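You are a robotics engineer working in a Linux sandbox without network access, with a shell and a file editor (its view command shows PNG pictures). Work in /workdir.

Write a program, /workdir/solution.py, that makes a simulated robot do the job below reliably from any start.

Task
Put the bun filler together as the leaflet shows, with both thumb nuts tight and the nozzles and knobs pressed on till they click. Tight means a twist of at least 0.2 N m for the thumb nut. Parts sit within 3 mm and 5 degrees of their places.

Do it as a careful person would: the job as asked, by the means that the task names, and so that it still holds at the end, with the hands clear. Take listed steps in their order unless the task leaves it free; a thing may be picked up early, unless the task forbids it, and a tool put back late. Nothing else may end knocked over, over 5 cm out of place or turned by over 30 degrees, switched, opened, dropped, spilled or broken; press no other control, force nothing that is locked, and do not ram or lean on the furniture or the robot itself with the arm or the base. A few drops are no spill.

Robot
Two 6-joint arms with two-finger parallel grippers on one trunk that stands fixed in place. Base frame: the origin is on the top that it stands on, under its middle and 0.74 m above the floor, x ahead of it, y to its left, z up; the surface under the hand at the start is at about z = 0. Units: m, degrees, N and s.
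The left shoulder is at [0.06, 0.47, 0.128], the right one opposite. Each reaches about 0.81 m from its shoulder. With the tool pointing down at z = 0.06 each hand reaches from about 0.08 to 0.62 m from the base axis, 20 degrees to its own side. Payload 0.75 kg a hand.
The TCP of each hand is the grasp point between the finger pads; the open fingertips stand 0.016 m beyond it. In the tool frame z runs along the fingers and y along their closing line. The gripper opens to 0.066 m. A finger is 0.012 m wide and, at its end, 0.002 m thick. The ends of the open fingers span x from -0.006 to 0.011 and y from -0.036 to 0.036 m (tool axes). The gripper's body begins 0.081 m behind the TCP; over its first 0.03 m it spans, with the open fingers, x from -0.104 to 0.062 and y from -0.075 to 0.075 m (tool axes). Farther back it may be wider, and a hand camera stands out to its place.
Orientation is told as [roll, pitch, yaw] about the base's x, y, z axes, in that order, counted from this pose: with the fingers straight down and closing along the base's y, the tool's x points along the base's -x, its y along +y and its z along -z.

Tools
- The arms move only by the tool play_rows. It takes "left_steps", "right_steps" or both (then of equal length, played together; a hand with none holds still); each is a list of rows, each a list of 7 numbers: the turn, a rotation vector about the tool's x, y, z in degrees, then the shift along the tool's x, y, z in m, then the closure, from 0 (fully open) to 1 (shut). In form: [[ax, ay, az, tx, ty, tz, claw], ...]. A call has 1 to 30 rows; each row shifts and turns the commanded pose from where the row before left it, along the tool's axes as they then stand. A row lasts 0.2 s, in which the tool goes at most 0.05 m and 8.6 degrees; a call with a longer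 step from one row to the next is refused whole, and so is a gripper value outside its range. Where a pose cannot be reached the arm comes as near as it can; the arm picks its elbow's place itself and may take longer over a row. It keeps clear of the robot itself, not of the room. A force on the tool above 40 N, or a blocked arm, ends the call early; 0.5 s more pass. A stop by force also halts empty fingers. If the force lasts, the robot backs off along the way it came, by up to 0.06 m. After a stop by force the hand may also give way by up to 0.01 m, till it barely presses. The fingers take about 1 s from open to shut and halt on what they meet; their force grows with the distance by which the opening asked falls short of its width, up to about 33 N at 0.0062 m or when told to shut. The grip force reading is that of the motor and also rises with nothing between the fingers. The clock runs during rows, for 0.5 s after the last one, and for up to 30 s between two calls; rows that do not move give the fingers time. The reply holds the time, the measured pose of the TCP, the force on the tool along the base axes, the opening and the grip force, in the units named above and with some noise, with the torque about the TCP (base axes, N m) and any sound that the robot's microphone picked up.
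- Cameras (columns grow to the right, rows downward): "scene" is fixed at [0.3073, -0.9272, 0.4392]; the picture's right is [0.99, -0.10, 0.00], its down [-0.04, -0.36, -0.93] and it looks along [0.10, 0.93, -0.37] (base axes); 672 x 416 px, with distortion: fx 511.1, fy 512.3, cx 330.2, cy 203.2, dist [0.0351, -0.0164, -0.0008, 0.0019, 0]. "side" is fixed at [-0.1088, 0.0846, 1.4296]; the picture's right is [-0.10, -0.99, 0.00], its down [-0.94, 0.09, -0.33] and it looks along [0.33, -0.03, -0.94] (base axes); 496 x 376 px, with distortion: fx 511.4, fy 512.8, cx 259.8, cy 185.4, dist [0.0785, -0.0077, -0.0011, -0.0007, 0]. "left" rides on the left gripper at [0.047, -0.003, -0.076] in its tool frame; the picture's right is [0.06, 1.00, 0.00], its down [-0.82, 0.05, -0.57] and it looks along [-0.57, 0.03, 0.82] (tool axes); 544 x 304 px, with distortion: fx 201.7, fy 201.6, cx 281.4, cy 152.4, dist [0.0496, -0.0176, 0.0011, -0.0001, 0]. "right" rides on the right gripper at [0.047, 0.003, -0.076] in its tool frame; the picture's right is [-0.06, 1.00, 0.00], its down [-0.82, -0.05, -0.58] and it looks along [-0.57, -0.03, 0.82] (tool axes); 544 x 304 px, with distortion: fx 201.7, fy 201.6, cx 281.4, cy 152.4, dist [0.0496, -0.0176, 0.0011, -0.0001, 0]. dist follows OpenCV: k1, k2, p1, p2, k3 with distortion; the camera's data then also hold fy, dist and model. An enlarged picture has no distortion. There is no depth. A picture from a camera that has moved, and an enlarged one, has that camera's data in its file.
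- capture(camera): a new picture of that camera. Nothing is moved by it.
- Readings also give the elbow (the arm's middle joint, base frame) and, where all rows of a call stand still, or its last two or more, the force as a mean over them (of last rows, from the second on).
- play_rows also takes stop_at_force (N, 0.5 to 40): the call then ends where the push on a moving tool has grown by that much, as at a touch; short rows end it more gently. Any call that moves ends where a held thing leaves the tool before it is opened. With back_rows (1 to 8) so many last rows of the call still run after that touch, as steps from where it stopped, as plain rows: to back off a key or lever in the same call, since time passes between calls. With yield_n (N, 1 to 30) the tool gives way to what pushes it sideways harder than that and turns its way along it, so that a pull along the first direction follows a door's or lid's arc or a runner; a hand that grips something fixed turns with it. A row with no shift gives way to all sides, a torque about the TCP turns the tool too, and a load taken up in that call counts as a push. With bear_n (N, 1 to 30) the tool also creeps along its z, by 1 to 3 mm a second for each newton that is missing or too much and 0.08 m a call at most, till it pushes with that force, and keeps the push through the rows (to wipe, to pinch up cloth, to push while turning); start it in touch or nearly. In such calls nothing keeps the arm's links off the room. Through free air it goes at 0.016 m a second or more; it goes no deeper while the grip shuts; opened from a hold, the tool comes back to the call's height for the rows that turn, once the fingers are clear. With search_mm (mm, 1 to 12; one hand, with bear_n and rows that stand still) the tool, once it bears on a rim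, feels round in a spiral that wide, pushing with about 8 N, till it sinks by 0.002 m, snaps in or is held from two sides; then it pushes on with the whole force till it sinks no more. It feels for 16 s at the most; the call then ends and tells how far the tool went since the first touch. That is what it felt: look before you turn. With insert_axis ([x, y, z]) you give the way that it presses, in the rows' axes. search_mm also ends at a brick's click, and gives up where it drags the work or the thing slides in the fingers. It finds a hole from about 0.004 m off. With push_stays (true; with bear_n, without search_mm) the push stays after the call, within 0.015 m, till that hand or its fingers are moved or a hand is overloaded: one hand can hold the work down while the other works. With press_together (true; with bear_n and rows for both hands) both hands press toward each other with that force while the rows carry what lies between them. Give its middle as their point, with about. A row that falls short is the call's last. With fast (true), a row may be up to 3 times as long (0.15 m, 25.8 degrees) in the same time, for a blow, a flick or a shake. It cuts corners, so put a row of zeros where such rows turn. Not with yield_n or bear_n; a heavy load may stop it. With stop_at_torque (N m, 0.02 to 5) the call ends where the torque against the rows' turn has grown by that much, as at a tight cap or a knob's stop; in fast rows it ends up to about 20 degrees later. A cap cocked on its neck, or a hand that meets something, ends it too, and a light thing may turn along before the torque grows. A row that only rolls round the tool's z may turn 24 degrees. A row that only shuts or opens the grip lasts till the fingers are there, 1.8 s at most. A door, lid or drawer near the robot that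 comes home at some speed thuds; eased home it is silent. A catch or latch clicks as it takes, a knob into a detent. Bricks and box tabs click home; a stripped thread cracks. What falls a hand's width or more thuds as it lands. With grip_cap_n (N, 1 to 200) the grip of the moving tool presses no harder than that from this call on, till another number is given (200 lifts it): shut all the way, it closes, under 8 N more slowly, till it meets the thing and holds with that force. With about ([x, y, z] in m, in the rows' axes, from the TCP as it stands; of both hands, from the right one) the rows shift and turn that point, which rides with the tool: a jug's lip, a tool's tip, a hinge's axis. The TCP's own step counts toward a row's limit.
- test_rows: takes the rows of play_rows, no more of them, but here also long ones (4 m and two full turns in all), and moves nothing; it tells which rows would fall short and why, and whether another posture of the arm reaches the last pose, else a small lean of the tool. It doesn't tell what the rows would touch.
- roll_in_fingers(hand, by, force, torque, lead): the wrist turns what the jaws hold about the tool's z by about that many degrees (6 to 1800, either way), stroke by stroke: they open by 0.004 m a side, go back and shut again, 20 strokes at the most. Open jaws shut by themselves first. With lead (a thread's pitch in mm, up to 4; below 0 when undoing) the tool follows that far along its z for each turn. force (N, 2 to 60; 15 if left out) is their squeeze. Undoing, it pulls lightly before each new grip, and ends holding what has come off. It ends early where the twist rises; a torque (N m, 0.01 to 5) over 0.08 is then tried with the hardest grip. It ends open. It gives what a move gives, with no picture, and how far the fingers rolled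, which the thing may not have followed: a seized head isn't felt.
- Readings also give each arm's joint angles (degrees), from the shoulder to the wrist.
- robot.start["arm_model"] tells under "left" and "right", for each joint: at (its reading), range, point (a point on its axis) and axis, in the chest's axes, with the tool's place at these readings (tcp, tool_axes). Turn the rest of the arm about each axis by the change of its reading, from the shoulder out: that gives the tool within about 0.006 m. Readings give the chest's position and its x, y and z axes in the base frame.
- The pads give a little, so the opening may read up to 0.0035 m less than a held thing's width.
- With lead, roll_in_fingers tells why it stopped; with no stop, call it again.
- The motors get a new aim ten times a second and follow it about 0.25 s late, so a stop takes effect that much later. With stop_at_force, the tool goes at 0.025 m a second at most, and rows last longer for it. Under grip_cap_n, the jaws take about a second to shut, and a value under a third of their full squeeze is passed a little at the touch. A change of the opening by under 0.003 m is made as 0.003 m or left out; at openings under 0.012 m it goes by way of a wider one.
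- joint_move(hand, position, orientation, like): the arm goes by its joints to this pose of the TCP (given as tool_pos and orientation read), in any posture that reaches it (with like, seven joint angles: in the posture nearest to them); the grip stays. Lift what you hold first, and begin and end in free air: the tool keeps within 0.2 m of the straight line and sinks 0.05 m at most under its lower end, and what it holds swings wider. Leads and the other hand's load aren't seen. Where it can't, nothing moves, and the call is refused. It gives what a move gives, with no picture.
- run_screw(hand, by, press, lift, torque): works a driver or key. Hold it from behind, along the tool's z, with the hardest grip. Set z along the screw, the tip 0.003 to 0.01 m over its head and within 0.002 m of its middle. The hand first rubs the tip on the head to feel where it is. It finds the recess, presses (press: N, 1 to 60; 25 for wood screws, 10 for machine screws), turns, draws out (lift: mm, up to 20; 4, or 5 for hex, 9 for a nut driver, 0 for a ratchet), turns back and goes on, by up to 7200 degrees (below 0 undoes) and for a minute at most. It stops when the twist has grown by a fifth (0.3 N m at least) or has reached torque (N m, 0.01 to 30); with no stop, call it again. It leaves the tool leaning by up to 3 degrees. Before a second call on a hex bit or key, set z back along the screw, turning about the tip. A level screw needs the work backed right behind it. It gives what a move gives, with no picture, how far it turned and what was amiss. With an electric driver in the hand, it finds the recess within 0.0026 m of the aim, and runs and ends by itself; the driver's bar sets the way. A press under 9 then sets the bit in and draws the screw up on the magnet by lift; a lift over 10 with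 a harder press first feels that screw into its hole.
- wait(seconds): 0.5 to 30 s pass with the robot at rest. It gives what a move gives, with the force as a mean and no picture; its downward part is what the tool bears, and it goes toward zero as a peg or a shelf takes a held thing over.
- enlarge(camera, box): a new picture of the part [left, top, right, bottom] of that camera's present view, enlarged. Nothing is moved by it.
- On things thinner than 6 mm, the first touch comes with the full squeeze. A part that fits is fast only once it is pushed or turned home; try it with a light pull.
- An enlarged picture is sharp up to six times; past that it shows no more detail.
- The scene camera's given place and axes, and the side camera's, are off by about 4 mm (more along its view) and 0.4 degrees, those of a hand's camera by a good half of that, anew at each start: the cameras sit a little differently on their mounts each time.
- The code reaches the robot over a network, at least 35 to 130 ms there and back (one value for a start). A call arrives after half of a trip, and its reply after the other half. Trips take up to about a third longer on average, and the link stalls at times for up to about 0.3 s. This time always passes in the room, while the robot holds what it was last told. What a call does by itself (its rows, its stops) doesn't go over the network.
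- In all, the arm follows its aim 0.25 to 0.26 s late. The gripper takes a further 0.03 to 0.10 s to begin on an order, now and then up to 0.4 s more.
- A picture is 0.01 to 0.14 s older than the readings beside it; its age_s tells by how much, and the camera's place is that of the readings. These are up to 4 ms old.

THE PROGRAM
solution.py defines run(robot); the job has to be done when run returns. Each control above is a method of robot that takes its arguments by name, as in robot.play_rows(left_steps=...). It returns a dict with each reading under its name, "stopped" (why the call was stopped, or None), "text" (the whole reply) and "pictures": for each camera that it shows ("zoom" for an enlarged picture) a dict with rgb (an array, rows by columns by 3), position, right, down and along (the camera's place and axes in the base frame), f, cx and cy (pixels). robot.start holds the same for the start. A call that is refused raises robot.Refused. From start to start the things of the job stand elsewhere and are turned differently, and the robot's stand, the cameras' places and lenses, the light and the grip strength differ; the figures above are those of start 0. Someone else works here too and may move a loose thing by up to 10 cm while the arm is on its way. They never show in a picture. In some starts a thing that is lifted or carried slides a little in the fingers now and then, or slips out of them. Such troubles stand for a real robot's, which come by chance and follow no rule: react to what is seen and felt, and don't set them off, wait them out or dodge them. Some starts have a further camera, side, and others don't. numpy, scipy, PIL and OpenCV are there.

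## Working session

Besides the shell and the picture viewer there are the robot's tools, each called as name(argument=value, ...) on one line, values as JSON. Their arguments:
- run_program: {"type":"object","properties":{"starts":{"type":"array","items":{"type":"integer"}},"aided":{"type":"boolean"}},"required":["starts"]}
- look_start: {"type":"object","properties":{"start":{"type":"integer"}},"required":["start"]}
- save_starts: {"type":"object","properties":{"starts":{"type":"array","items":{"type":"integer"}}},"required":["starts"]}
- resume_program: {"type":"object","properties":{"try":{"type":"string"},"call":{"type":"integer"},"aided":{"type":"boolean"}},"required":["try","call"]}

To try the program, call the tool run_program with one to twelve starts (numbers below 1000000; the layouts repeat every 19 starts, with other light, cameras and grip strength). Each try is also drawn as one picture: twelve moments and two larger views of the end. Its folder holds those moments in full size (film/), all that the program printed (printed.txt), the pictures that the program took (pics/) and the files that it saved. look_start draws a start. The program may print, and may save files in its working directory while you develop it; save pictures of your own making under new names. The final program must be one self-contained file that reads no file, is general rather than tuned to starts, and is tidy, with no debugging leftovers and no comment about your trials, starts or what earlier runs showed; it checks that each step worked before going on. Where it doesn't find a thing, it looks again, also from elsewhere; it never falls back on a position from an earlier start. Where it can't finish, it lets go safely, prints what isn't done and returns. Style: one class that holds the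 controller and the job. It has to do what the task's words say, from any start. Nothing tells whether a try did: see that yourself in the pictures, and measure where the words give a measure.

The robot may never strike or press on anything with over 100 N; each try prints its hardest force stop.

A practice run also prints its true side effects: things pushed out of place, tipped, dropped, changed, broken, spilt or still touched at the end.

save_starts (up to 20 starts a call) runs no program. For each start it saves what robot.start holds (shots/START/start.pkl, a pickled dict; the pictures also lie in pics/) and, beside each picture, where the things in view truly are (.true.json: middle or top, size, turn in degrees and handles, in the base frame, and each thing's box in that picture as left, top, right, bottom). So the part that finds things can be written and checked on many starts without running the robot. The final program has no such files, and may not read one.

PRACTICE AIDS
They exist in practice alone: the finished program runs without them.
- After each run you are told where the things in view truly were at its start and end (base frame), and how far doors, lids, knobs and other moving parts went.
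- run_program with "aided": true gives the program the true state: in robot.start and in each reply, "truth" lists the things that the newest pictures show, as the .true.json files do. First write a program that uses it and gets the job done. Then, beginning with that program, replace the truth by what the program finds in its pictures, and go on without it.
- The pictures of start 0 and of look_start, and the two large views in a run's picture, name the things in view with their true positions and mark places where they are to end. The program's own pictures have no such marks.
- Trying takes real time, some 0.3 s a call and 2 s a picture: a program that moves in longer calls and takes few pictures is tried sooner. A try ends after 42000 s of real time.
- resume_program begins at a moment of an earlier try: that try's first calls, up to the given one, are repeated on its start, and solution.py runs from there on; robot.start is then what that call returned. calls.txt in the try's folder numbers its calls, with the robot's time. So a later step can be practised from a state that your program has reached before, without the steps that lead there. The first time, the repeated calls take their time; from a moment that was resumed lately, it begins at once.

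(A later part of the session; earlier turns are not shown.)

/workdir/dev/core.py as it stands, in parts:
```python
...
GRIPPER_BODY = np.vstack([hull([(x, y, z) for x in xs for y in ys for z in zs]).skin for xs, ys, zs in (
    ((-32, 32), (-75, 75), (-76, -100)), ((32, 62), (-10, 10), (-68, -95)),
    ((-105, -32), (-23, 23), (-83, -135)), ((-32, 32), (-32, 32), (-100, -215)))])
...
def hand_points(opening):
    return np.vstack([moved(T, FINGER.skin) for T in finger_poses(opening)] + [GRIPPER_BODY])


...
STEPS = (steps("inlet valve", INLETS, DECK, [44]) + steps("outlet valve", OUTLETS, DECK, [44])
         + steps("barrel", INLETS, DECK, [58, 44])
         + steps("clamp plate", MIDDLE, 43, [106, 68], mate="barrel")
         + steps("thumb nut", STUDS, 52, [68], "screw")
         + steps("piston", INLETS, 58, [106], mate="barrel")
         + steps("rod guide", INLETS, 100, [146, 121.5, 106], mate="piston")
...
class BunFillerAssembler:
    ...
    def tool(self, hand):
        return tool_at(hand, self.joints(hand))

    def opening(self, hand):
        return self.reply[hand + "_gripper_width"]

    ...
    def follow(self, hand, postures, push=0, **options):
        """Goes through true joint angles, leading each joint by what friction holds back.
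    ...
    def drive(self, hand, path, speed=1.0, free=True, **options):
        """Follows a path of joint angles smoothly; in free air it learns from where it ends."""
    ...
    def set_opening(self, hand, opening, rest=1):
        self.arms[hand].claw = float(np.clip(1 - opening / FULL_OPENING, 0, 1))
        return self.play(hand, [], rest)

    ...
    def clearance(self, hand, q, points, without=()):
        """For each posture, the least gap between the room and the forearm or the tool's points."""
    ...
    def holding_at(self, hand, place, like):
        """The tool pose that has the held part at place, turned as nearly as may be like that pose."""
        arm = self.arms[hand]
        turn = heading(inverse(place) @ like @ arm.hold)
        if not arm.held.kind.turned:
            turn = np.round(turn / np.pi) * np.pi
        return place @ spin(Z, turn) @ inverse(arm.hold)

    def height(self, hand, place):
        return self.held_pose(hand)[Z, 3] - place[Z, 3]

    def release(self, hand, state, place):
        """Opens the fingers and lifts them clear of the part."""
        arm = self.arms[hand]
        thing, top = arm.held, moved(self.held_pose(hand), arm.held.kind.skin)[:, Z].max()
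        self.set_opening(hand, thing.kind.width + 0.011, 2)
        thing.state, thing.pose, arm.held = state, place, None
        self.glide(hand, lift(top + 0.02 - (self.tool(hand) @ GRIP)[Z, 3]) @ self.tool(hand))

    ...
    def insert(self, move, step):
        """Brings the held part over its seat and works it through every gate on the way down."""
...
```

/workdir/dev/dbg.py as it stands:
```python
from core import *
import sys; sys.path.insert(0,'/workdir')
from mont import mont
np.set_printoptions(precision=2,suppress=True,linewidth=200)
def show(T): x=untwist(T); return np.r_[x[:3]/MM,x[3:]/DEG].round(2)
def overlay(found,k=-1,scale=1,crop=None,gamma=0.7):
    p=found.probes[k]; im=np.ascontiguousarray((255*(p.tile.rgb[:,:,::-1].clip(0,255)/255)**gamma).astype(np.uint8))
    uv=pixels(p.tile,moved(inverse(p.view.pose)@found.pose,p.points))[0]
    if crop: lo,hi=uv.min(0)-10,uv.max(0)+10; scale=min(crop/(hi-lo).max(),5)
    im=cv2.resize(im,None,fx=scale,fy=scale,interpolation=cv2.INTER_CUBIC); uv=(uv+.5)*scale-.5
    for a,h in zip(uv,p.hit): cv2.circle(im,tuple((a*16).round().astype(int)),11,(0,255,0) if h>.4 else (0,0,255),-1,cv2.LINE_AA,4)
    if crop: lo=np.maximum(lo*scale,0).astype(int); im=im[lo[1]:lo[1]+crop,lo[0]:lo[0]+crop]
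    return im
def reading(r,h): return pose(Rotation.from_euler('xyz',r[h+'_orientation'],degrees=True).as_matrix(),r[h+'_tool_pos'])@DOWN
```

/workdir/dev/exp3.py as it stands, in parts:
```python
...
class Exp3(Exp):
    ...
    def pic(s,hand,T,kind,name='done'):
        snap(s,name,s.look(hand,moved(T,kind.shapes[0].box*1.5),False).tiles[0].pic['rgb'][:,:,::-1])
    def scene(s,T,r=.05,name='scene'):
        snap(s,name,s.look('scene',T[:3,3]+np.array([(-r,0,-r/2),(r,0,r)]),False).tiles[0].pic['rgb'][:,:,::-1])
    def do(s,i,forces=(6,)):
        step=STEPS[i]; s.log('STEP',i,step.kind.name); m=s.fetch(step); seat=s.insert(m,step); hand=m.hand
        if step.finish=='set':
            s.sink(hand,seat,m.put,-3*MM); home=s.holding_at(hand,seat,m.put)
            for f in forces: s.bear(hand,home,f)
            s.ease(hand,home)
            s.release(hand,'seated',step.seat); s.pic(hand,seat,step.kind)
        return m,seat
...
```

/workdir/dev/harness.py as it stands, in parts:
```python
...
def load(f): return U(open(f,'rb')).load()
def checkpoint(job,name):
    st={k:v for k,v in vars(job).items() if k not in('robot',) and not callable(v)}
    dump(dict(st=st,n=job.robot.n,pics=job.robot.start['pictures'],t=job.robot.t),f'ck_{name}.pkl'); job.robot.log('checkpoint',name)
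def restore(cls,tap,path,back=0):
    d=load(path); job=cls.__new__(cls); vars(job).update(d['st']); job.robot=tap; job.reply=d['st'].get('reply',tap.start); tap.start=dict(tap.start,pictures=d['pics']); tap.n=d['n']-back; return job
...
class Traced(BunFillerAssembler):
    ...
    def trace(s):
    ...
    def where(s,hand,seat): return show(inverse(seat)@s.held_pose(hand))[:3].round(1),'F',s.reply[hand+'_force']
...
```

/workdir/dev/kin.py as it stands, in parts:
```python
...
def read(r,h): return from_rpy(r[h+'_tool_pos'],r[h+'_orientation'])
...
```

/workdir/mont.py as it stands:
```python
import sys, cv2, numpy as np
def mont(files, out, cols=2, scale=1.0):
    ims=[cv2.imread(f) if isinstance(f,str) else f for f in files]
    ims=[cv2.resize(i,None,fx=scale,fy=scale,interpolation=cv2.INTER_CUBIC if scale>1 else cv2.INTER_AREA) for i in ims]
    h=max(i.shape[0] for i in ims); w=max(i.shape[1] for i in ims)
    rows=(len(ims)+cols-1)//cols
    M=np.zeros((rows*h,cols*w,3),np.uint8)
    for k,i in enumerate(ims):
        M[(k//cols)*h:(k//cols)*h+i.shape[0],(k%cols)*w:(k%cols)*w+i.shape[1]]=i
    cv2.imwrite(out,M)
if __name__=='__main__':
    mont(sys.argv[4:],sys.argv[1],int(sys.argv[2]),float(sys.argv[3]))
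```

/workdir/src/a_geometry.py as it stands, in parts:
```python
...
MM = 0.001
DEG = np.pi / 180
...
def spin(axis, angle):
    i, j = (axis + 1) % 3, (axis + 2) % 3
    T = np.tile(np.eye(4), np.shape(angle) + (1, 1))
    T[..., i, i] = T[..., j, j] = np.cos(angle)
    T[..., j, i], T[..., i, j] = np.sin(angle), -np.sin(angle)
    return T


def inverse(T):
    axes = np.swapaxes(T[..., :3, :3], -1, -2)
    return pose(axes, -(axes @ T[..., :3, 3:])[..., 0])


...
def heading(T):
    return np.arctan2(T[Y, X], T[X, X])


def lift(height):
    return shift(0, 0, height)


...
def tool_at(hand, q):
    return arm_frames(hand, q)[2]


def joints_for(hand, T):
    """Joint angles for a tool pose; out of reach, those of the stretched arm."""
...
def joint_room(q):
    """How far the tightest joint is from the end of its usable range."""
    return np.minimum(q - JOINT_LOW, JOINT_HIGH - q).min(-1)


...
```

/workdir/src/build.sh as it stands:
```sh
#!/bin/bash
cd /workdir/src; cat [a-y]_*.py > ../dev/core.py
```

```bash
cd /workdir; ./lg 022 | grep -v regrip | cut -c1-130 | awk 'NR<14 || NR%2==0'; python mont.py v/a.png 3 0.7 runs/022_start0/dbg/*scene.jpg
```

```text
[406 537s] start [0.2 -0.5 9.] F [4.5, 4.8, 2.0] [42.54 32.04 70.09 -0.43 79.56 -32.73]
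[408 538s] bear [0.2 -0.5 8.9] F [4.3, 4.4, 14.2] yaw -0.10 T [-0.26, 0.12, -0.05] 26.00
[409 539s] turn 0 True [0.2 0.1 8.6] F [2.9, 2.7, 11.7] yaw -19.60 T [-0.2, 0.23, 0.03] 26.00
[410 541s] turn 0 True [0.3 -0.1 8.7] F [0.6, 1.0, 12.0] yaw -39.70 T [-0.26, 0.19, 0.04] 26.00
[411 542s] turn 0 True [0.4 0.3 8.6] F [-2.8, -2.8, 10.2] yaw -59.80 T [-0.02, -0.13, 0.06] 26.00
[416 551s] turn 1 True [0.5 -0.2 8.1] F [-5.0, -5.8, 4.3] yaw 20.40 T [0.27, -0.32, 0.09] 26.00
[417 553s] turn 1 True [0.7 -0.2 7.8] F [4.6, 4.4, 12.5] yaw -19.80 T [-0.18, 0.23, 0.04] 26.00
[418 555s] turn 1 True [0.9 -0.4 7.6] F [-2.1, -2.8, 10.8] yaw -59.90 T [-0.07, -0.08, 0.05] 26.00
[422 563s] turn 2 True [-0.3 -0.2 7.8] F [-4.1, -5.3, 3.6] yaw 19.90 T [0.38, -0.45, 0.09] 26.00
[423 565s] turn 2 True [0.1 0. 7.5] F [-3.5, -5.0, 2.9] yaw -20.00 T [0.22, -0.18, 0.08] 26.00
[424 567s] turn 2 True [0.7 0.1 7.1] F [3.5, 0.7, 12.3] yaw -59.90 T [0.0, 0.12, 0.04] 26.00
[428 578s] turn 3 True [0.3 1.3 6.9] F [-0.5, -2.6, 10.0] yaw -60.00 T [0.16, -0.13, 0.1] 26.00
[432 589s] turn 4 True [0.4 1.6 7.5] F [4.1, 0.4, 13.1] yaw -59.70 T [0.01, -0.05, 0.04] 26.00
[437 602s] turn 5 True [0.3 2.3 8.5] F [3.4, 1.1, 11.0] yaw -59.70 T [0.03, -0.02, 0.06] 26.00
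[445 620s] turn 7 True [-1.7 -0.3 10.6] F [-5.1, -5.7, 3.3] yaw 20.20 T [0.22, -0.28, 0.07] 26.00
[447 624s] turn 7 True [0.4 1.7 10.3] F [-1.5, -5.7, 6.4] yaw -60.00 T [0.17, -0.2, 0.09] 26.00
[452 635s] turn 8 True [-2.4 1.6 12.1] F [-0.7, -3.5, 1.9] yaw -19.70 T [0.12, -0.45, 0.1] 26.00
[458 645s] turn 9 True [-4. -0.7 14.] F [0.2, -1.6, 1.8] yaw 20.40 T [0.29, -0.15, 0.13] 26.00
[460 649s] turn 9 True [-0.2 3.9 13.5] F [4.0, -0.4, 10.5] yaw -59.90 T [-0.01, -0.25, 0.1] 26.00
[465 659s] turn 10 True [-5.2 -8. 16.2] F [-9.7, -7.2, 3.7] yaw -19.50 T [0.22, -0.13, 0.07] 0.00
[470 670s] turn 11 True [-4.6 -7.3 16.] F [-7.4, -5.6, 2.3] yaw 20.20 T [0.07, -0.15, 0.04] 0.00
[472 674s] turn 11 True [-8.6 -7.5 16.] F [2.4, 7.1, 12.2] yaw -59.50 T [-0.17, 0.16, -0.02] 0.00
[477 684s] turn 12 True [-5.8 -8.4 16.1] F [-7.3, -5.7, 1.4] yaw -19.60 T [0.03, -0.02, 0.07] 0.00
[483 695s] turn 13 True [-5.7 -8.1 15.9] F [-9.4, -6.9, 1.1] yaw 20.10 T [0.13, -0.18, 0.03] 0.00
[485 699s] turn 13 True [-7.5 -7.2 16.1] F [-8.7, -6.5, 1.7] yaw -59.70 T [0.01, -0.09, 0.03] 0.00
```

View /workdir/v/a.png

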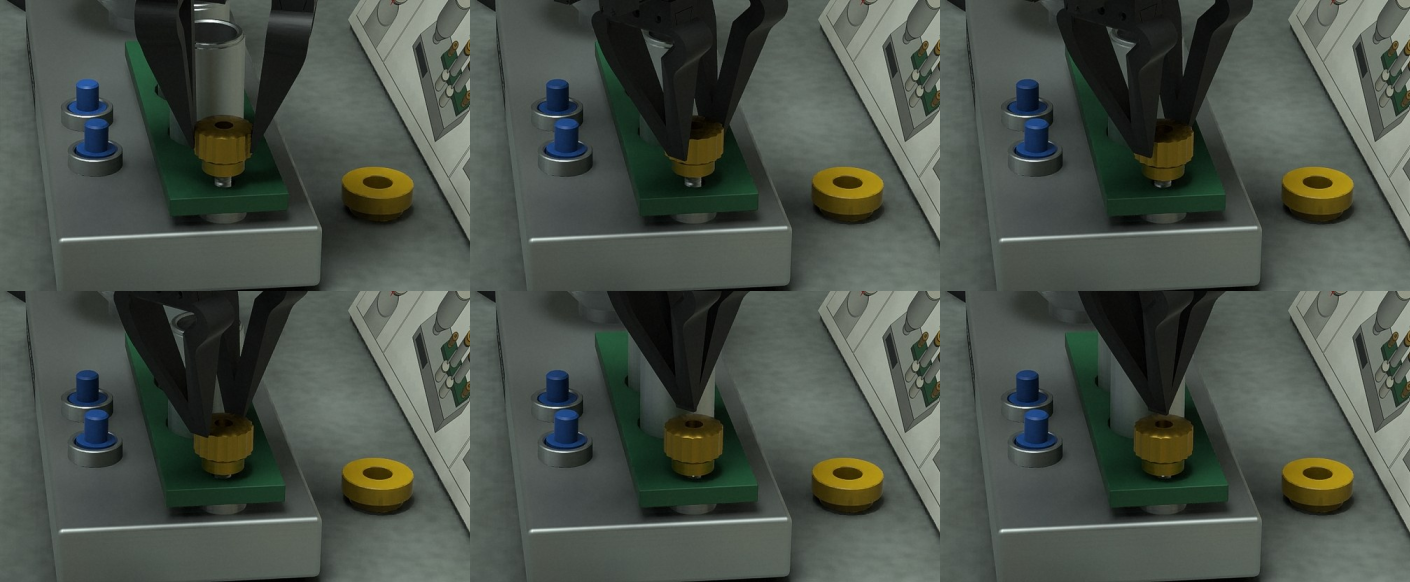

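```bash
cd /workdir; sed -i 's/((-32, 32), (-75, 75), (-76, -100))/((-32, 32), (-75, 75), (-80, -100))/' src/a_geometry.py; bash src/build.sh
cat >> dev/exp3.py <<'EOF'
    def screw(s,hand,step,seat,like,probe=False):
        arm=s.arms[hand]; thing=arm.held; rel=inverse(seat)@s.holding_at(hand,seat,like)
        at=lambda z,a: seat@lift(z)@spin(Z,a)@rel
        angles=np.arange(-80,81,4)*DEG; q=joints_for(hand,at(0,angles))
        good=(s.clearance(hand,q,hand_points(.036))>3*MM)&(joint_room(q)>2*DEG)&(np.abs(q[:,5]-q[20,5])<2)|(np.abs(angles)<17*DEG)
        low,high=angles[20-np.argmin(np.r_[good[20::-1],0])+1],angles[20+np.argmin(np.r_[good[20:],0])-1]
        s.log('strokes',low/DEG,high/DEG)
        def st(tag): s.log(tag,*s.where(hand,seat),'yaw',round(heading(inverse(seat)@s.tool(hand)@inverse(rel))/DEG,1),'T',s.reply[hand+'_torque'][2],s.opening(hand)/MM)
        z=min(s.height(hand,seat),9*MM); a=0; total=0
        for k in range(70):
            path=np.linspace(a,low,int((a-low)/(8*DEG))+2)[1:]; zs=np.maximum(z-(a-path)*1.5*MM/2/np.pi,0)
            ok=s.follow(hand,joints_for(hand,at(zs,path)),push=2 if k<3 else 0,stop_at_torque=0.3); total+=a-low; z=zs[-1]
            if k%4==0 or not ok: st(f'turn {k} {total/DEG:.0f}')
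            if not ok: break
            s.set_opening(hand,.036); s.drive(hand,joints_for(hand,at(z,np.linspace(low,high,30)))); a=high; s.set_opening(hand,0)
        s.scene(seat)
        if probe:
            a=heading(inverse(seat)@s.tool(hand)@inverse(rel))
            for k in range(1,14):
                s.follow(hand,joints_for(hand,at(0,a-k*1.5*DEG))[None],rest=2); st(f'  more {k*1.5}')
        s.release(hand,'seated',step.seat); s.pic(hand,seat,step.kind)
EOF
cat > solution.py <<'EOF'
import sys; sys.path.insert(0,'/workdir/dev')
from exp3 import *
def run(robot):
    tap=Tap(robot); s=restore(Exp3,tap,"/workdir/runs/021_start0/ck_nut.pkl",0); s.trace()
    for a in s.arms.values(): a.drift=np.zeros(2); a.droop=np.zeros(6)
    try:
        m,seat=s.m,s.seat; s.reply=tap.wait(seconds=.5)
        s.screw(m.hand,STEPS[8],seat,m.put,True)
        m,seat=s.do(7); s.screw(m.hand,STEPS[7],seat,m.put); checkpoint(s,8)
        s.do(9,(5,10,15)); s.do(10,(5,10,15)); checkpoint(s,10)
    except Exception: tap.log(traceback.format_exc())
EOF
```

```text
(no output)
```

resume_program(try="021_start0", call=405)

```text
start 0: the program ran to its end; ended at 4870 s after 4019 calls; force stops 2, the hardest at 40 N; side effects: none; picture: runs/023_start0/film.png
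truly, at the start (base frame, m): filler base middle [0.404, 0.005, 0.076], turned -90.0 degrees; inlet valve middle [0.282, 0.111, 0.011], turned -2.0 degrees; outlet valve middle [0.475, -0.188, 0.011], turned 172.0 degrees; pump barrel middle [0.193, 0.233, 0.035], turned -137.0 degrees; piston middle [0.638, -0.284, 0.044], turned 81.0 degrees; rod guide middle [0.47, -0.263, 0.008], turned 119.0 degrees; inlet valve middle [0.323, -0.285, 0.011], turned 68.0 degrees; outlet valve middle [0.444, -0.332, 0.011], turned -169.0 degrees; pump barrel middle [0.245, 0.395, 0.035], turned -36.0 degrees; piston middle [0.156, -0.262, 0.044], turned -156.0 degrees; rod guide middle [0.513, -0.074, 0.008], turned -97.0 degrees; clamp plate middle [0.17, 0.075, 0.005], turned 67.0 degrees; push bar middle [0.381, 0.266, 0.007], turned -153.0 degrees; hopper lid middle [0.585, 0.338, 0.018], turned 109.0 degrees; thumb nut middle [0.34, -0.228, 0.011], turned 26.0 degrees; nozzle middle [0.169, -0.168, 0.018], turned 114.0 degrees
truly, at the end (base frame, m): filler base middle [0.405, 0.005, 0.076], turned -89.0 degrees; outlet valve middle [0.369, -0.082, 0.049], turned 126.0 degrees; pump barrel middle [0.423, -0.028, 0.071], turned -134.0 degrees; piston middle [0.423, -0.081, 0.108], turned 100.0 degrees; rod guide middle [0.47, -0.263, 0.008], turned 119.0 degrees; outlet valve middle [0.367, -0.028, 0.047], turned -138.0 degrees; pump barrel middle [0.423, -0.081, 0.071], turned -131.0 degrees; piston middle [0.422, -0.028, 0.108], turned -170.0 degrees; rod guide middle [0.513, -0.074, 0.008], turned -97.0 degrees; clamp plate middle [0.423, -0.055, 0.048], turned 91.0 degrees; push bar middle [0.381, 0.266, 0.007], turned -153.0 degrees; hopper lid middle [0.585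, 0.338, 0.018], turned 109.0 degrees; thumb nut middle [0.425, -0.139, 0.063], turned 63.0 degrees; nozzle middle [0.169, -0.168, 0.018], turned 114.0 degrees; thumb nut middle [0.422, 0.031, 0.063], turned -54.0 degrees; nozzle middle [0.258, -0.169, 0.018], turned -89.0 degrees
```

```bash
cd /workdir; ./lg 023 > /tmp/l.txt; wc -l /tmp/l.txt; grep -vE "measure_hold|locate|settle" /tmp/l.txt | cut -c1-150 | head -75
```

```text
5298 /tmp/l.txt
[406 537s] strokes -80.00 80.00
[407 540s] turn 0 80 [0.8 0.4 8.6] F [-1.3, -1.5, 12.3] yaw -79.40 T 0.09 26.00
[423 594s] turn 4 720 [0.4 -3.5 6.2] F [5.0, 5.0, 3.4] yaw -79.60 T 0.03 26.50
[439 647s] turn 8 1360 [0.5 -3.4 2.5] F [2.7, 1.2, -0.9] yaw -79.90 T 0.09 26.50
[455 698s] turn 12 2000 [-0.6 -5.7 -0.4] F [-5.3, -2.4, 3.0] yaw -79.70 T -0.01 25.70
[463 722s] STOP stopped in row 12 (right hand): the force on the tool passed its limit at 40 N (the readings are from after the stop); the commanded p
[463 722s] TEXT ['stops so far: 1, the hardest at 40 N', 'stopped in row 12 (right hand): the force on the tool passed its limit at 40 N (the readings
[463 722s] turn 14 2320 [8.1 0.2 -0.8] F [-2.7, -1.2, 0.3] yaw 0.40 T -0.02 25.50
[465 723s] TEXT ['stops so far: 1, the hardest at 40 N']
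[465 723s] more 1.5 [7.6 0.5 -1.2] F [20.3, 9.0, -3.2] yaw -1.80 T -0.05 25.30
[466 724s] TEXT ['stops so far: 1, the hardest at 40 N']
[466 724s] more 3.0 [7.6 0.2 -1.] F [-0.6, -8.3, -5.0] yaw -3.20 T 0.02 25.30
[467 726s] TEXT ['stops so far: 1, the hardest at 40 N']
[467 726s] more 4.5 [7.6 0.1 -0.9] F [-3.3, -11.8, -4.8] yaw -4.70 T 0.04 25.30
[468 727s] TEXT ['stops so far: 1, the hardest at 40 N']
[468 727s] more 6.0 [7.5 -0.2 -0.9] F [-2.7, -11.0, -1.9] yaw -5.90 T -0.01 25.30
[469 728s] TEXT ['stops so far: 1, the hardest at 40 N']
[469 728s] more 7.5 [7.5 -0.4 -0.9] F [-2.9, -10.9, -3.6] yaw -7.60 T 0.03 25.30
[470 729s] TEXT ['stops so far: 1, the hardest at 40 N']
[470 729s] more 9.0 [7.6 -0.3 -0.6] F [-0.1, -8.8, -0.4] yaw -8.80 T 0.03 25.30
[471 730s] TEXT ['stops so far: 1, the hardest at 40 N']
[471 730s] more 10.5 [7.6 -0.6 -0.6] F [-1.1, -9.8, -1.3] yaw -10.70 T 0.03 25.30
[472 731s] TEXT ['stops so far: 1, the hardest at 40 N']
[472 731s] more 12.0 [7.5 -0.7 -0.6] F [-4.2, -12.1, -2.5] yaw -11.80 T 0.05 25.30
[473 733s] TEXT ['stops so far: 1, the hardest at 40 N']
[473 733s] more 13.5 [7.5 -0.9 -0.6] F [4.0, -2.7, -0.2] yaw -13.30 T 0.06 25.30
[474 734s] TEXT ['stops so far: 1, the hardest at 40 N']
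[474 734s] more 15.0 [7.3 -1.1 -0.7] F [3.3, -3.6, -0.1] yaw -14.60 T 0.06 25.30
[475 735s] TEXT ['stops so far: 1, the hardest at 40 N']
[475 735s] more 16.5 [7.1 -1.6 -1.] F [8.7, -0.1, 5.4] yaw -16.20 T 0.03 25.30
[476 736s] TEXT ['stops so far: 1, the hardest at 40 N']
[476 736s] more 18.0 [7. -1.8 -0.9] F [-1.3, -7.7, -0.2] yaw -17.40 T 0.13 25.30
[477 737s] TEXT ['stops so far: 1, the hardest at 40 N']
[477 737s] more 19.5 [6.9 -1.9 -0.9] F [-4.1, -10.8, -2.7] yaw -18.70 T 0.13 25.30
[478 738s] TEXT ['stops so far: 1, the hardest at 40 N']
[479 740s] TEXT ['stops so far: 1, the hardest at 40 N']
[480 740s] STEP 7 thumb nut
[480 740s] PLAN thumb nut [101. -229. 0.] right 0/0 cost 12.6 to [180. -25. 0.]
[481 741s] TEXT ['stops so far: 1, the hardest at 40 N']
[482 744s] TEXT ['stops so far: 1, the hardest at 40 N']
[484 746s] TEXT ['stops so far: 1, the hardest at 40 N']
[486 748s] TEXT ['stops so far: 1, the hardest at 40 N']
[487 749s] TEXT ['stops so far: 1, the hardest at 40 N']
[488 750s] TEXT ['stops so far: 1, the hardest at 40 N']
[489 751s] TEXT ['stops so far: 1, the hardest at 40 N']
[490 752s] TEXT ['stops so far: 1, the hardest at 40 N']
[491 752s] hold False [2.9 0. 12.5] axis [-0.2 -0.8] w 26.00
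[492 756s] TEXT ['stops so far: 1, the hardest at 40 N']
[493 756s] hold False [2.9 0. 12.5] axis [-0.2 -0.8] w 26.00
[494 759s] TEXT ['stops so far: 1, the hardest at 40 N']
[495 760s] TEXT ['stops so far: 1, the hardest at 40 N']
[496 761s] TEXT ['stops so far: 1, the hardest at 40 N']
[496 761s] PLAN thumb nut [178. -24. -1.] left 0/0 cost 10.6 to seat
[497 762s] TEXT ['stops so far: 1, the hardest at 40 N']
[498 766s] TEXT ['stops so far: 1, the hardest at 40 N']
[499 770s] TEXT ['stops so far: 1, the hardest at 40 N']
[500 770s] SETBACK the thumb nut is not where it was
[501 771s] TEXT ['stops so far: 1, the hardest at 40 N']
[502 773s] TEXT ['stops so far: 1, the hardest at 40 N']
[503 773s] PLAN thumb nut [178. -27. -1.] left 0/0 cost 10.6 to seat
[504 775s] TEXT ['stops so far: 1, the hardest at 40 N']
[505 776s] TEXT ['stops so far: 1, the hardest at 40 N']
[506 776s] SETBACK the thumb nut is not where it was
[507 777s] TEXT ['stops so far: 1, the hardest at 40 N']
[508 779s] TEXT ['stops so far: 1, the hardest at 40 N']
[509 779s] PLAN thumb nut [178. -27. -1.] left 0/0 cost 10.6 to seat
[510 781s] TEXT ['stops so far: 1, the hardest at 40 N']
[511 782s] TEXT ['stops so far: 1, the hardest at 40 N']
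[512 782s] SETBACK the thumb nut is not where it was
[513 783s] TEXT ['stops so far: 1, the hardest at 40 N']
[514 785s] TEXT ['stops so far: 1, the hardest at 40 N']
[515 785s] PLAN thumb nut [178. -27. -1.] left 0/0 cost 10.6 to seat
[516 787s] TEXT ['stops so far: 1, the hardest at 40 N']
[517 788s] TEXT ['stops so far: 1, the hardest at 40 N']
[518 788s] SETBACK the thumb nut is not where it was
```

```bash
cd /workdir; grep -vE "measure_hold|locate|settle|TEXT|SETBACK|PLAN thumb" /tmp/l.txt | cut -c1-170 | tail -n +25 | head -70; grep -c SETBACK /tmp/l.txt; grep -A22 -E "^--- (45[2-9]|46[0-3]) " runs/023_start0/texts.txt | grep -E "^---|right_(force|torque|gripper_w)" | tr '\n' ' ' | sed 's/---/\n/g; s/right_//g' | cut -c1-170; ls runs/023_start0/dbg | head -8 | tr '\n' ' '; ls runs/023_start0/dbg | tail -24 | tr '\n' ' '
```

```text
[4037 4271s] hold False [3.6 -0. 12.9] axis [-0.1 0.1] w 26.00
[4041 4279s] hold True [3. 0.5 11.9] axis [0.7 0.1] w 26.00
[4041 4279s] measure_seat seek q0.49 e283 [1.1 -0.1 0.9 0. -0.2 0.3]
[4043 4282s] stir from [0.1 0.4 15.3] F [13.7, -16.4, 3.8]
[4044 4286s] sink 10.00 True [-1.5 0.6 7.] F [-6.6, 9.0, -1.4]
[4044 4286s] strokes -16.00 24.00
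[4045 4287s] turn 0 16 [-1.9 0.9 6.8] F [5.8, -6.1, 8.2] yaw -15.10 T 0.20 26.00
[4061 4314s] turn 4 176 [-0.9 0.4 6.8] F [3.7, -4.0, 12.2] yaw -15.50 T 0.05 26.20
[4077 4340s] turn 8 336 [-0.9 0.5 4.9] F [-7.1, 8.5, 1.6] yaw -15.50 T 0.05 26.50
[4093 4366s] turn 12 496 [-0.6 0.6 5.] F [-10.3, 13.1, -0.7] yaw -15.50 T 0.08 26.50
[4109 4391s] turn 16 656 [-0.8 0.5 5.4] F [-12.9, 16.8, 0.3] yaw -15.70 T 0.06 26.50
[4125 4416s] turn 20 816 [-1. 0.5 2.6] F [-1.5, 2.5, 4.9] yaw -15.40 T 0.04 26.20
[4141 4441s] turn 24 976 [-2.7 1. 2.6] F [-9.0, 12.6, 2.1] yaw -15.30 T 0.05 26.00
[4157 4467s] turn 28 1136 [-0.3 0.4 2.] F [-11.9, 15.0, -0.1] yaw -15.30 T 0.04 26.50
[4173 4492s] turn 32 1296 [-0.3 0.3 1.8] F [-13.2, 15.9, 0.1] yaw -15.40 T 0.04 26.50
[4189 4518s] turn 36 1456 [-0.5 0.5 1.4] F [-13.9, 15.8, 0.3] yaw -15.50 T 0.04 26.50
[4205 4543s] turn 40 1616 [-0.2 0.1 -0.2] F [4.0, -3.7, 9.6] yaw -15.60 T 0.04 26.00
[4221 4568s] turn 44 1776 [-1.2 0.8 1.1] F [-0.7, 0.2, 8.0] yaw -15.90 T -0.01 26.00
[4237 4593s] turn 48 1936 [-0.8 0.7 0.4] F [-14.3, 16.9, 0.2] yaw -15.60 T 0.01 26.50
[4253 4619s] turn 52 2096 [-1.3 0.6 3.4] F [-8.2, 10.9, 2.6] yaw -15.60 T 0.02 26.50
[4269 4645s] STOP stopped in row 7 (left hand): the torque grew by the amount asked; the commanded pose is now the measured one
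[4269 4645s] turn 56 2256 [1.4 0.3 4.3] F [-11.7, 15.1, -2.5] yaw -10.20 T -0.31 26.00
[4273 4648s] checkpoint 8
[4273 4648s] STEP 9 piston
[4273 4648s] PLAN piston [641. -282. 0.] right 30/30 cost 7.8 to seat
[4273 4648s] PLAN piston [159. -260. 0.] right 20/20 cost 5.5 to seat
[4283 4663s] hold True [2. -0. 12.9] axis [-20.1 -1.4] w 12.50
[4286 4668s] hold True [2.4 -0.1 12.6] axis [-19.8 -1.2] w 12.50
[4286 4668s] measure_seat seek q0.50 e1082 [-0.6 0.9 0.5 0.2 -0.1 0.3]
[4286 4668s] measure_seat fit q0.68 e207 [-0.4 0.2 0. -0.2 0.2 -0.]
[4290 4673s] stir from [-1.1 0.2 45.8] F [7.6, 11.7, 6.2]
[4291 4676s] sink 42.00 False [-0.6 -0.1 45.] F [1.6, 2.6, 9.6]
[4295 4681s] stir from [-0.4 0.1 46.7] F [8.7, 11.3, 4.9]
[4296 4684s] sink 42.00 False [-0.2 -0.4 46.1] F [-1.4, 0.0, 6.2]
[4299 4685s] hold True [2.4 -0.1 12.5] axis [-17.8 -0.6] w 12.50
[4299 4685s] measure_seat seek q0.50 e1117 [-0.4 0.9 1.2 0.4 0.1 0.2]
[4299 4685s] measure_seat fit q0.73 e225 [-0.1 0. -0. -0. 0.2 -0.]
[4301 4688s] sink 42.00 True [-1.3 1.5 44.1] F [4.0, 8.5, 11.7]
[4302 4690s] stir from [-2.2 2.1 35.] F [3.9, 5.1, 12.0]
[4304 4694s] stir from [-2.4 2.1 25.6] F [3.2, 5.6, 12.2]
[4305 4698s] sink -3.00 False [-1. 0.9 25.] F [5.2, 7.6, 11.8]
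[4306 4699s] bear 5 [0.5 0.8 6.6] [-0.2 -0.7 0.1] [1.9, 2.7, 12.8] 12.50
[4307 4701s] bear 10 [0.3 0.4 6.6] [-0.1 -0.5 0.1] [8.9, 9.4, 20.1] 12.50
[4308 4702s] bear 15 [-0.5 -0.1 6.3] [-0.4 -0.4 0.2] [10.9, 12.1, 25.9] 12.50
[4312 4707s] STEP 10 piston
[4312 4707s] PLAN piston [641. -282. 0.] right 30/30 cost 7.8 to seat
[4321 4719s] hold True [3.2 -0.1 11.9] axis [-28.6 0.8] w 12.50
[4324 4724s] hold True [2.9 -0.2 12.2] axis [-28.8 0.6] w 12.50
[4324 4724s] measure_seat seek q0.42 e1305 [-0.3 0.9 0.6 0.5 0.2 0.2]
[4324 4724s] measure_seat fit q0.46 e92 [-0.3 0.1 0. -0.1 -0.1 -0.]
[4327 4728s] stir from [-1.2 1. 46.2] F [2.4, 2.1, 9.9]
[4328 4732s] sink 42.00 False [-1.3 1. 46.1] F [3.4, 3.4, 10.7]
[4331 4735s] stir from [-3.2 3.2 48.3] F [2.5, 3.6, 12.4]
[4332 4738s] sink 42.00 False [-1.1 1.6 48.1] F [1.7, 2.5, 10.7]
[4335 4740s] hold True [2.6 -0.2 12.2] axis [-22.6 0.3] w 12.50
[4335 4740s] measure_seat seek q0.45 e1314 [-0.8 0.8 0.1 0.4 0.2 0.4]
[4335 4740s] measure_seat fit q0.57 e148 [-0.2 -0.1 0. -0.2 0.1 -0.]
[4337 4744s] stir from [-1.3 0.8 46.8] F [0.9, -0.3, 10.7]
[4338 4747s] sink 42.00 False [-1.6 1.6 46.4] F [2.6, 2.1, 9.7]
[4342 4751s] stir from [-1.4 2.8 49.2] F [4.0, 3.8, 9.0]
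[4343 4754s] sink 42.00 False [-0.7 1.4 48.8] F [1.4, 1.5, 9.5]
[4346 4755s] hold True [2.4 -0.2 12.2] axis [-17. 0.4] w 12.50
[4346 4755s] measure_seat seek q0.47 e1416 [-0.6 1.3 0.6 0.5 0.1 0.3]
[4346 4755s] measure_seat fit q0.64 e192 [-0.2 -0.1 0. -0.2 0.1 -0.]
[4350 4761s] stir from [-0.8 1.1 46.7] F [9.8, 9.8, 3.5]
[4351 4764s] sink 42.00 False [-0.8 1. 46.9] F [2.1, 1.5, 9.3]
[4354 4768s] stir from [0.1 0.4 46.2] F [1.8, 2.5, 6.4]
[4355 4771s] sink 42.00 False [0.5 0.2 46.2] F [-1.8, 0.1, 5.3]
[4358 4772s] hold True [2.4 -0.2 12.1] axis [-13. 0.2] w 12.50
[4358 4772s] measure_seat seek q0.46 e1593 [-1.3 1.3 0.5 0.5 0.3 0.2]
588

 452 play_rows {'steps': 1} force: [2.2, 1.9, -1.1] torque: [-0.16, 0.15, 0.02] gripper_width: 0.036 
 453 play_rows {'steps': 25} force: [8.3, 3.0, -1.3] torque: [0.0, 0.07, -0.18] gripper_width: 0.036 
 454 play_rows {'steps': 1} force: [7.1, 2.8, 0.2] torque: [-0.25, 0.25, -0.02] gripper_width: 0.0255 
 455 play_rows {'steps': 22, 'stop_at_torque': 0.3} force: [-5.3, -2.4, 3.0] torque: [-0.41, 0.31, -0.01] gripper_width: 0.0257 
 456 play_rows {'steps': 1} force: [-1.8, -0.5, -2.1] torque: [-0.1, 0.19, -0.02] gripper_width: 0.0357 
 457 play_rows {'steps': 25} force: [13.7, 7.2, 0.7] torque: [-0.07, 0.2, -0.19] gripper_width: 0.036 
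 458 play_rows {'steps': 1} force: [8.5, 4.7, -0.1] torque: [-0.38, 0.21, -0.06] gripper_width: 0.026 
 459 play_rows {'steps': 22, 'stop_at_torque': 0.3} force: [-2.0, -2.1, 5.8] torque: [-0.38, 0.39, 0.06] gripper_width: 0.026 
 460 play_rows {'steps': 1} force: [2.2, 0.5, -2.4] torque: [0.09, -0.14, 0.08] gripper_width: 0.0357 
 461 play_rows {'steps': 25} force: [13.4, 7.2, -0.2] torque: [-0.05, 0.23, -0.26] gripper_width: 0.036 
 462 play_rows {'steps': 1} force: [7.3, 0.4, 0.3] torque: [-0.13, 0.07, 0.01] gripper_width: 0.0253 
 463 play_rows {'steps': 22, 'stop_at_torque': 0.3} force: [-2.7, -1.2, 0.3] torque: [-0.16, -0.17, -0.02] gripper_width: 0.0255 
0464_scene.jpg 0480_done.jpg 0483_locate_seek.jpg 0485_locate_seek.jpg 0491_measure_hold_fit.jpg 0491_measure_hold_seek.jpg 0493_measure_hold_fit.jpg 0493_measure_hold_seek.jpg 4346_measure_hold_seek.jpg 4346_measure_seat_fit.jpg 4346_measure_seat_seek.jpg 4358_measure_hold_fit.jpg 4358_measure_hold_seek.jpg 4358_measure_seat_fit.jpg 4358_measure_seat_seek.jpg 4368_measure_hold_fit.jpg 4368_measure_hold_seek.jpg 4368_measure_seat_fit.jpg 4368_measure_seat_seek.jpg 4380_measure_hold_fit.jpg 4380_measure_hold_seek.jpg 4380_measure_seat_fit.jpg 4380_measure_seat_seek.jpg 4393_measure_hold_fit.jpg 4393_measure_hold_seek.jpg 4393_measure_seat_fit.jpg 4393_measure_seat_seek.jpg 4408_measure_hold_fit.jpg 4408_measure_hold_seek.jpg 4408_measure_seat_fit.jpg 4408_measure_seat_seek.jpg 4424_done.jpg 
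```

```bash
cd /workdir; grep -vE "measure_hold|locate|settle|TEXT|SETBACK|PLAN thumb" /tmp/l.txt | cut -c1-130 | tail -n 14; d=runs/023_start0/dbg; python mont.py v/a.png 3 0.85 $d/0464_scene.jpg $d/0480_done.jpg $d/0483_locate_seek.jpg $d/0491_measure_hold_fit.jpg $d/0500_locate_seek.jpg $d/4041_measure_hold_fit.jpg $d/4286_measure_hold_fit.jpg $d/4358_measure_hold_fit.jpg $d/4424_done.jpg; python -c "
import cv2; im=cv2.imread('runs/023_start0/film.png'); cv2.imwrite('v/b.png',im[600:])"
```

```text
[4404 4838s] stir from [-0.4 -0.5 45.7] F [11.6, 13.7, 1.0]
[4405 4841s] sink 42.00 False [0.2 -0.8 45.7] F [2.5, 2.6, 3.9]
[4408 4842s] hold True [2.2 -0.2 12.2] axis [-4.3 -0.2] w 12.50
[4408 4842s] measure_seat seek q0.46 e1694 [-0.8 1.3 0.6 0.4 0.1 0.3]
[4408 4842s] measure_seat fit q0.67 e279 [-0.2 0.2 0. 0.1 0.3 -0.]
[4412 4848s] stir from [-1. 1.1 47.1] F [6.8, 7.5, 16.6]
[4414 4853s] stir from [0.3 0.3 44.8] F [-7.0, -6.8, 0.0]
[4415 4856s] sink 42.00 True [0. 0.2 44.2] F [5.0, 5.5, 9.8]
[4416 4857s] stir from [-1.1 1.2 36.] F [6.6, 7.0, 16.3]
[4417 4861s] sink -3.00 False [-0.4 0.4 34.9] F [3.2, 2.4, 9.8]
[4418 4862s] bear 5 [0.9 1.1 7.5] [-0. -0.9 0.2] [6.6, 6.4, 19.8] 12.50
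[4419 4864s] bear 10 [1. 1.1 7.5] [-0. -0.9 0.1] [1.0, -0.6, 17.1] 12.50
[4420 4865s] bear 15 [0.8 1. 7.4] [-0.2 -0.9 -0.3] [1.5, 1.3, 20.2] 12.50
[4424 4870s] checkpoint 10
```

View /workdir/v/a.png

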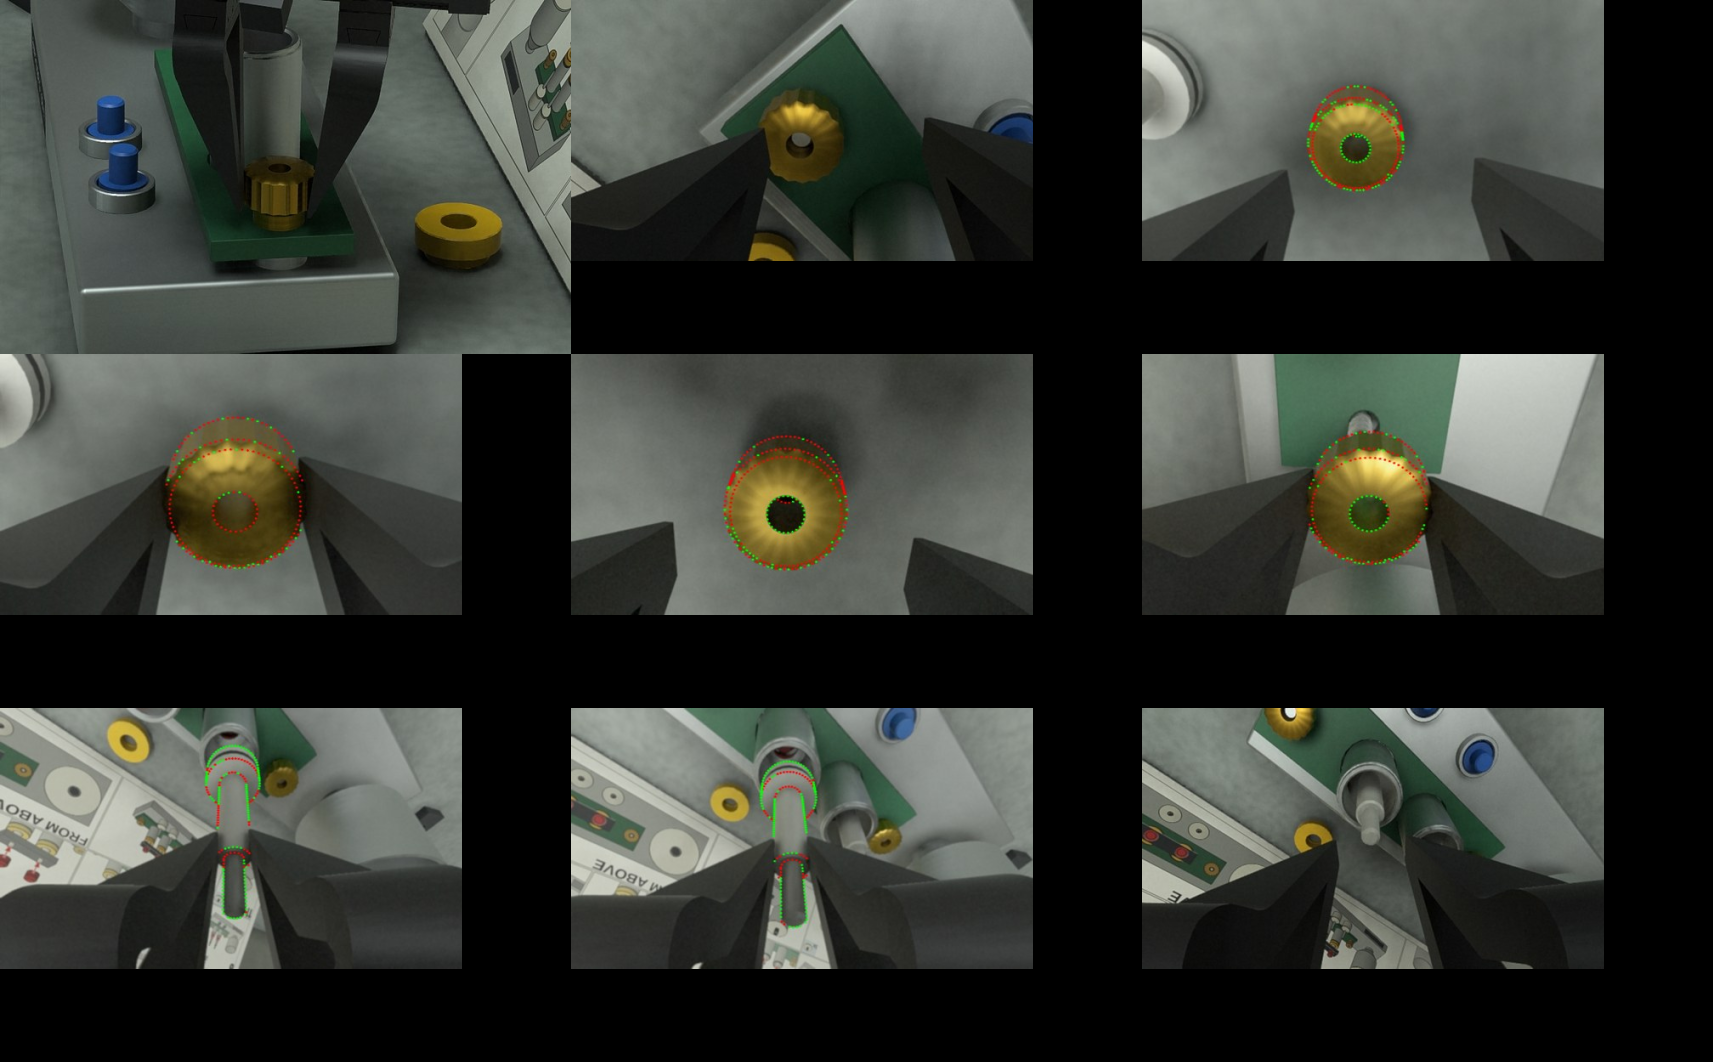

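View /workdir/v/b.png

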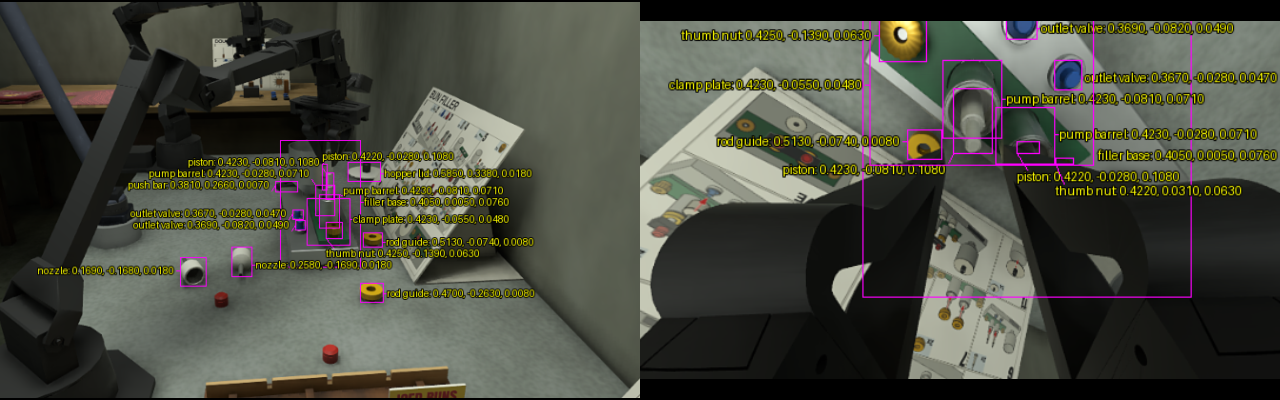

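```bash
cd /workdir/dev; cat > t28.py <<'EOF'
from harness import *
import re,ast
def texts(run):
    out={}
    for blk in open(f'/workdir/runs/{run}/texts.txt').read().split('--- ')[1:]:
        ls=blk.split('\n'); r={'head':ls[0]}
        for l in ls[1:]:
            if ': ' in l:
                k,v=l.split(': ',1)
                try: r[k]=ast.literal_eval(v)
                except Exception: r[k]=v
        out[int(ls[0].split()[0])]=r
    return out
if __name__=='__main__':
    d=load('/workdir/runs/021_start0/ck_nut.pkl')['st']; seat=d['seat']; a=d['arms']['right']; T=texts('023_start0')
    mv={round(m['t'],1):m for m in load('/workdir/runs/023_start0/ck_8.pkl')['st']['moves']}
    for n in list(range(407,428))+list(range(452,464)):
        r=T[n]; q=joints_for('right',reading(r,'right'))+a.offset; H=inverse(seat)@tool_at('right',q)@a.hold
        m=mv.get(round(r['time_s'],1))
        print(n,(H[:3,3]/MM).round(1),'lean',(H[:2,2]/DEG).round(1),'q4,6',(q[[3,5]]/DEG).round(1),r['right_force'],r['right_torque'][2],r['right_gripper_width'],'' if m is None else ((m['drift']/MM).round(1),round(m['droop']/DEG,2)))
    print(a.offset/DEG, load('/workdir/runs/021_start0/ck_nut.pkl')['st']['arms']['left'].offset/DEG)
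EOF
python t28.py
```

```text
407 [0.8 0.4 8.6] lean [-0.3  0.3] q4,6 [ 0.9 45.4] [-1.3, -1.5, 12.3] 0.09 0.026 
408 [-0.1  1.4  6. ] lean [-0.2  0.2] q4,6 [ 0.8 46. ] [1.7, 0.9, 3.2] -0.02 0.036 
409 [-0.6  2.1  7.1] lean [-0.2 -0.1] q4,6 [  -1.2 -112.4] [7.0, 7.4, -1.8] -0.01 0.036 (array([0., 0.]), np.float64(0.0))
410 [1.4 1.4 7. ] lean [-0.5  0.2] q4,6 [  -1.2 -112.5] [3.4, 2.2, -0.8] 0.02 0.0265 
411 [ 1.1 -1.   5.8] lean [-0.7  0.6] q4,6 [ 0.8 45.9] [2.5, 1.7, 14.7] 0.03 0.026 
412 [-0.3 -0.8  3.4] lean [-0.3  0.4] q4,6 [ 0.9 46.1] [0.3, 0.9, 3.2] 0.05 0.036 
413 [-1.8  3.   8.8] lean [-0.  -0.5] q4,6 [  -1.4 -112.1] [10.1, 9.0, 0.4] -0.08 0.036 (array([1.1, 0.3]), np.float64(0.11))
414 [2.  2.6 8.9] lean [-0.5 -0.2] q4,6 [  -1.5 -112.3] [5.1, 2.7, 0.0] -0.05 0.026 
415 [ 0.5 -3.4  7.7] lean [-0.5  0.9] q4,6 [ 1.1 45.7] [-2.1, 0.2, 17.1] 0.02 0.026 
416 [-0.1 -0.7  4.3] lean [-0.4  0.3] q4,6 [ 0.8 46.1] [-0.4, 1.6, 3.3] -0.01 0.036 
417 [-0.5  0.2  6.5] lean [-0.1 -0.1] q4,6 [  -1.1 -112.4] [10.2, 8.6, 0.1] -0.01 0.036 (array([2.5, 1.3]), np.float64(0.05))
418 [ 0.3 -0.2  6.6] lean [-0.2  0.1] q4,6 [  -1.1 -112.5] [1.3, 2.2, -1.3] 0.04 0.0265 
419 [ 0.7 -0.8  6.1] lean [-0.2  0.3] q4,6 [ 1.  45.6] [1.9, 1.9, 0.6] 0.06 0.0265 
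420 [-0.1  0.1  6.2] lean [0.1 0.1] q4,6 [ 1.1 45.8] [8.0, 7.5, -0.6] 0.01 0.0365 
421 [-0.2  3.2  7. ] lean [ 0.1 -0.5] q4,6 [  -1.2 -112.3] [4.1, 3.8, -2.0] 0.01 0.0365 (array([2.6, 1.5]), np.float64(0.1))
422 [1.5 2.3 7.2] lean [-0.2 -0.2] q4,6 [  -1.3 -112.6] [2.5, 1.3, 1.2] -0.01 0.0265 
423 [ 0.4 -3.5  6.3] lean [-0.3  0.6] q4,6 [ 1.  45.8] [5.0, 5.0, 3.4] 0.03 0.0265 
424 [-0.3 -2.3  6.6] lean [0.  0.4] q4,6 [ 1.1 45.8] [1.7, 2.0, -2.3] 0.05 0.0365 
425 [1.  1.2 5. ] lean [-0.1 -0.3] q4,6 [  -1.2 -112.3] [9.9, 9.0, -0.9] -0.01 0.0365 (array([4.2, 1.6]), np.float64(0.07))
426 [1.  1.1 4.9] lean [-0.1 -0.3] q4,6 [  -1.2 -112.5] [6.1, 4.8, -1.8] 0.01 0.026 
427 [ 0.5 -1.9  4.4] lean [-0.3  0.5] q4,6 [ 1.  45.7] [3.2, 1.8, -0.1] 0.05 0.026 
452 [-2.4 -0.2 -0.2] lean [0.2 0.3] q4,6 [ 1.2 46.2] [2.2, 1.9, -1.1] 0.02 0.036 
453 [1.  7.7 0.6] lean [ 0.1 -0.4] q4,6 [  -1.2 -111.7] [8.3, 3.0, -1.3] -0.18 0.036 (array([ 8. , -0.1]), np.float64(0.13))
454 [3.3 6.5 0.6] lean [-0.4 -0.1] q4,6 [  -1.4 -112.3] [7.1, 2.8, 0.2] -0.02 0.0255 
455 [-0.6 -5.7 -0.4] lean [-0.5  1.7] q4,6 [ 1.6 45.7] [-5.3, -2.4, 3.0] -0.01 0.0257 
456 [-3.2 -0.3  0.9] lean [0.2 0.4] q4,6 [ 1.4 46. ] [-1.8, -0.5, -2.1] -0.02 0.0357 
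457 [0.1 9.2 1.2] lean [ 0.3 -0.6] q4,6 [  -1.2 -111.5] [13.7, 7.2, 0.7] -0.19 0.036 (array([ 8. , -0.6]), np.float64(0.18))
458 [1.9 7.6 0.9] lean [-0.1 -0.3] q4,6 [  -1.2 -112.5] [8.5, 4.7, -0.1] -0.06 0.026 
459 [-0.  -1.2 -0.4] lean [-0.7  1.4] q4,6 [ 1.2 45.8] [-2.0, -2.1, 5.8] 0.06 0.026 
460 [-3.9  4.3 -0.4] lean [0.4 0. ] q4,6 [ 1.2 45.8] [2.2, 0.5, -2.4] 0.08 0.0357 
461 [ 0.1 10.4  0.1] lean [ 0.2 -0.6] q4,6 [  -1.2 -111.6] [13.4, 7.2, -0.2] -0.26 0.036 (array([ 8. , -0.6]), np.float64(0.13))
462 [ 3.8  8.8 -0.5] lean [-0.4 -0.2] q4,6 [  -1.4 -112.6] [7.3, 0.4, 0.3] 0.01 0.0253 
463 [ 8.1  0.2 -0.8] lean [-1.8  1.6] q4,6 [ -0.5 -33.7] [-2.7, -1.2, 0.3] -0.02 0.0255 
[-1.07 -0.46  0.12  3.28 -1.29  1.81] [ 0.95 -0.15  0.23 -2.   -0.7  -2.14]
```

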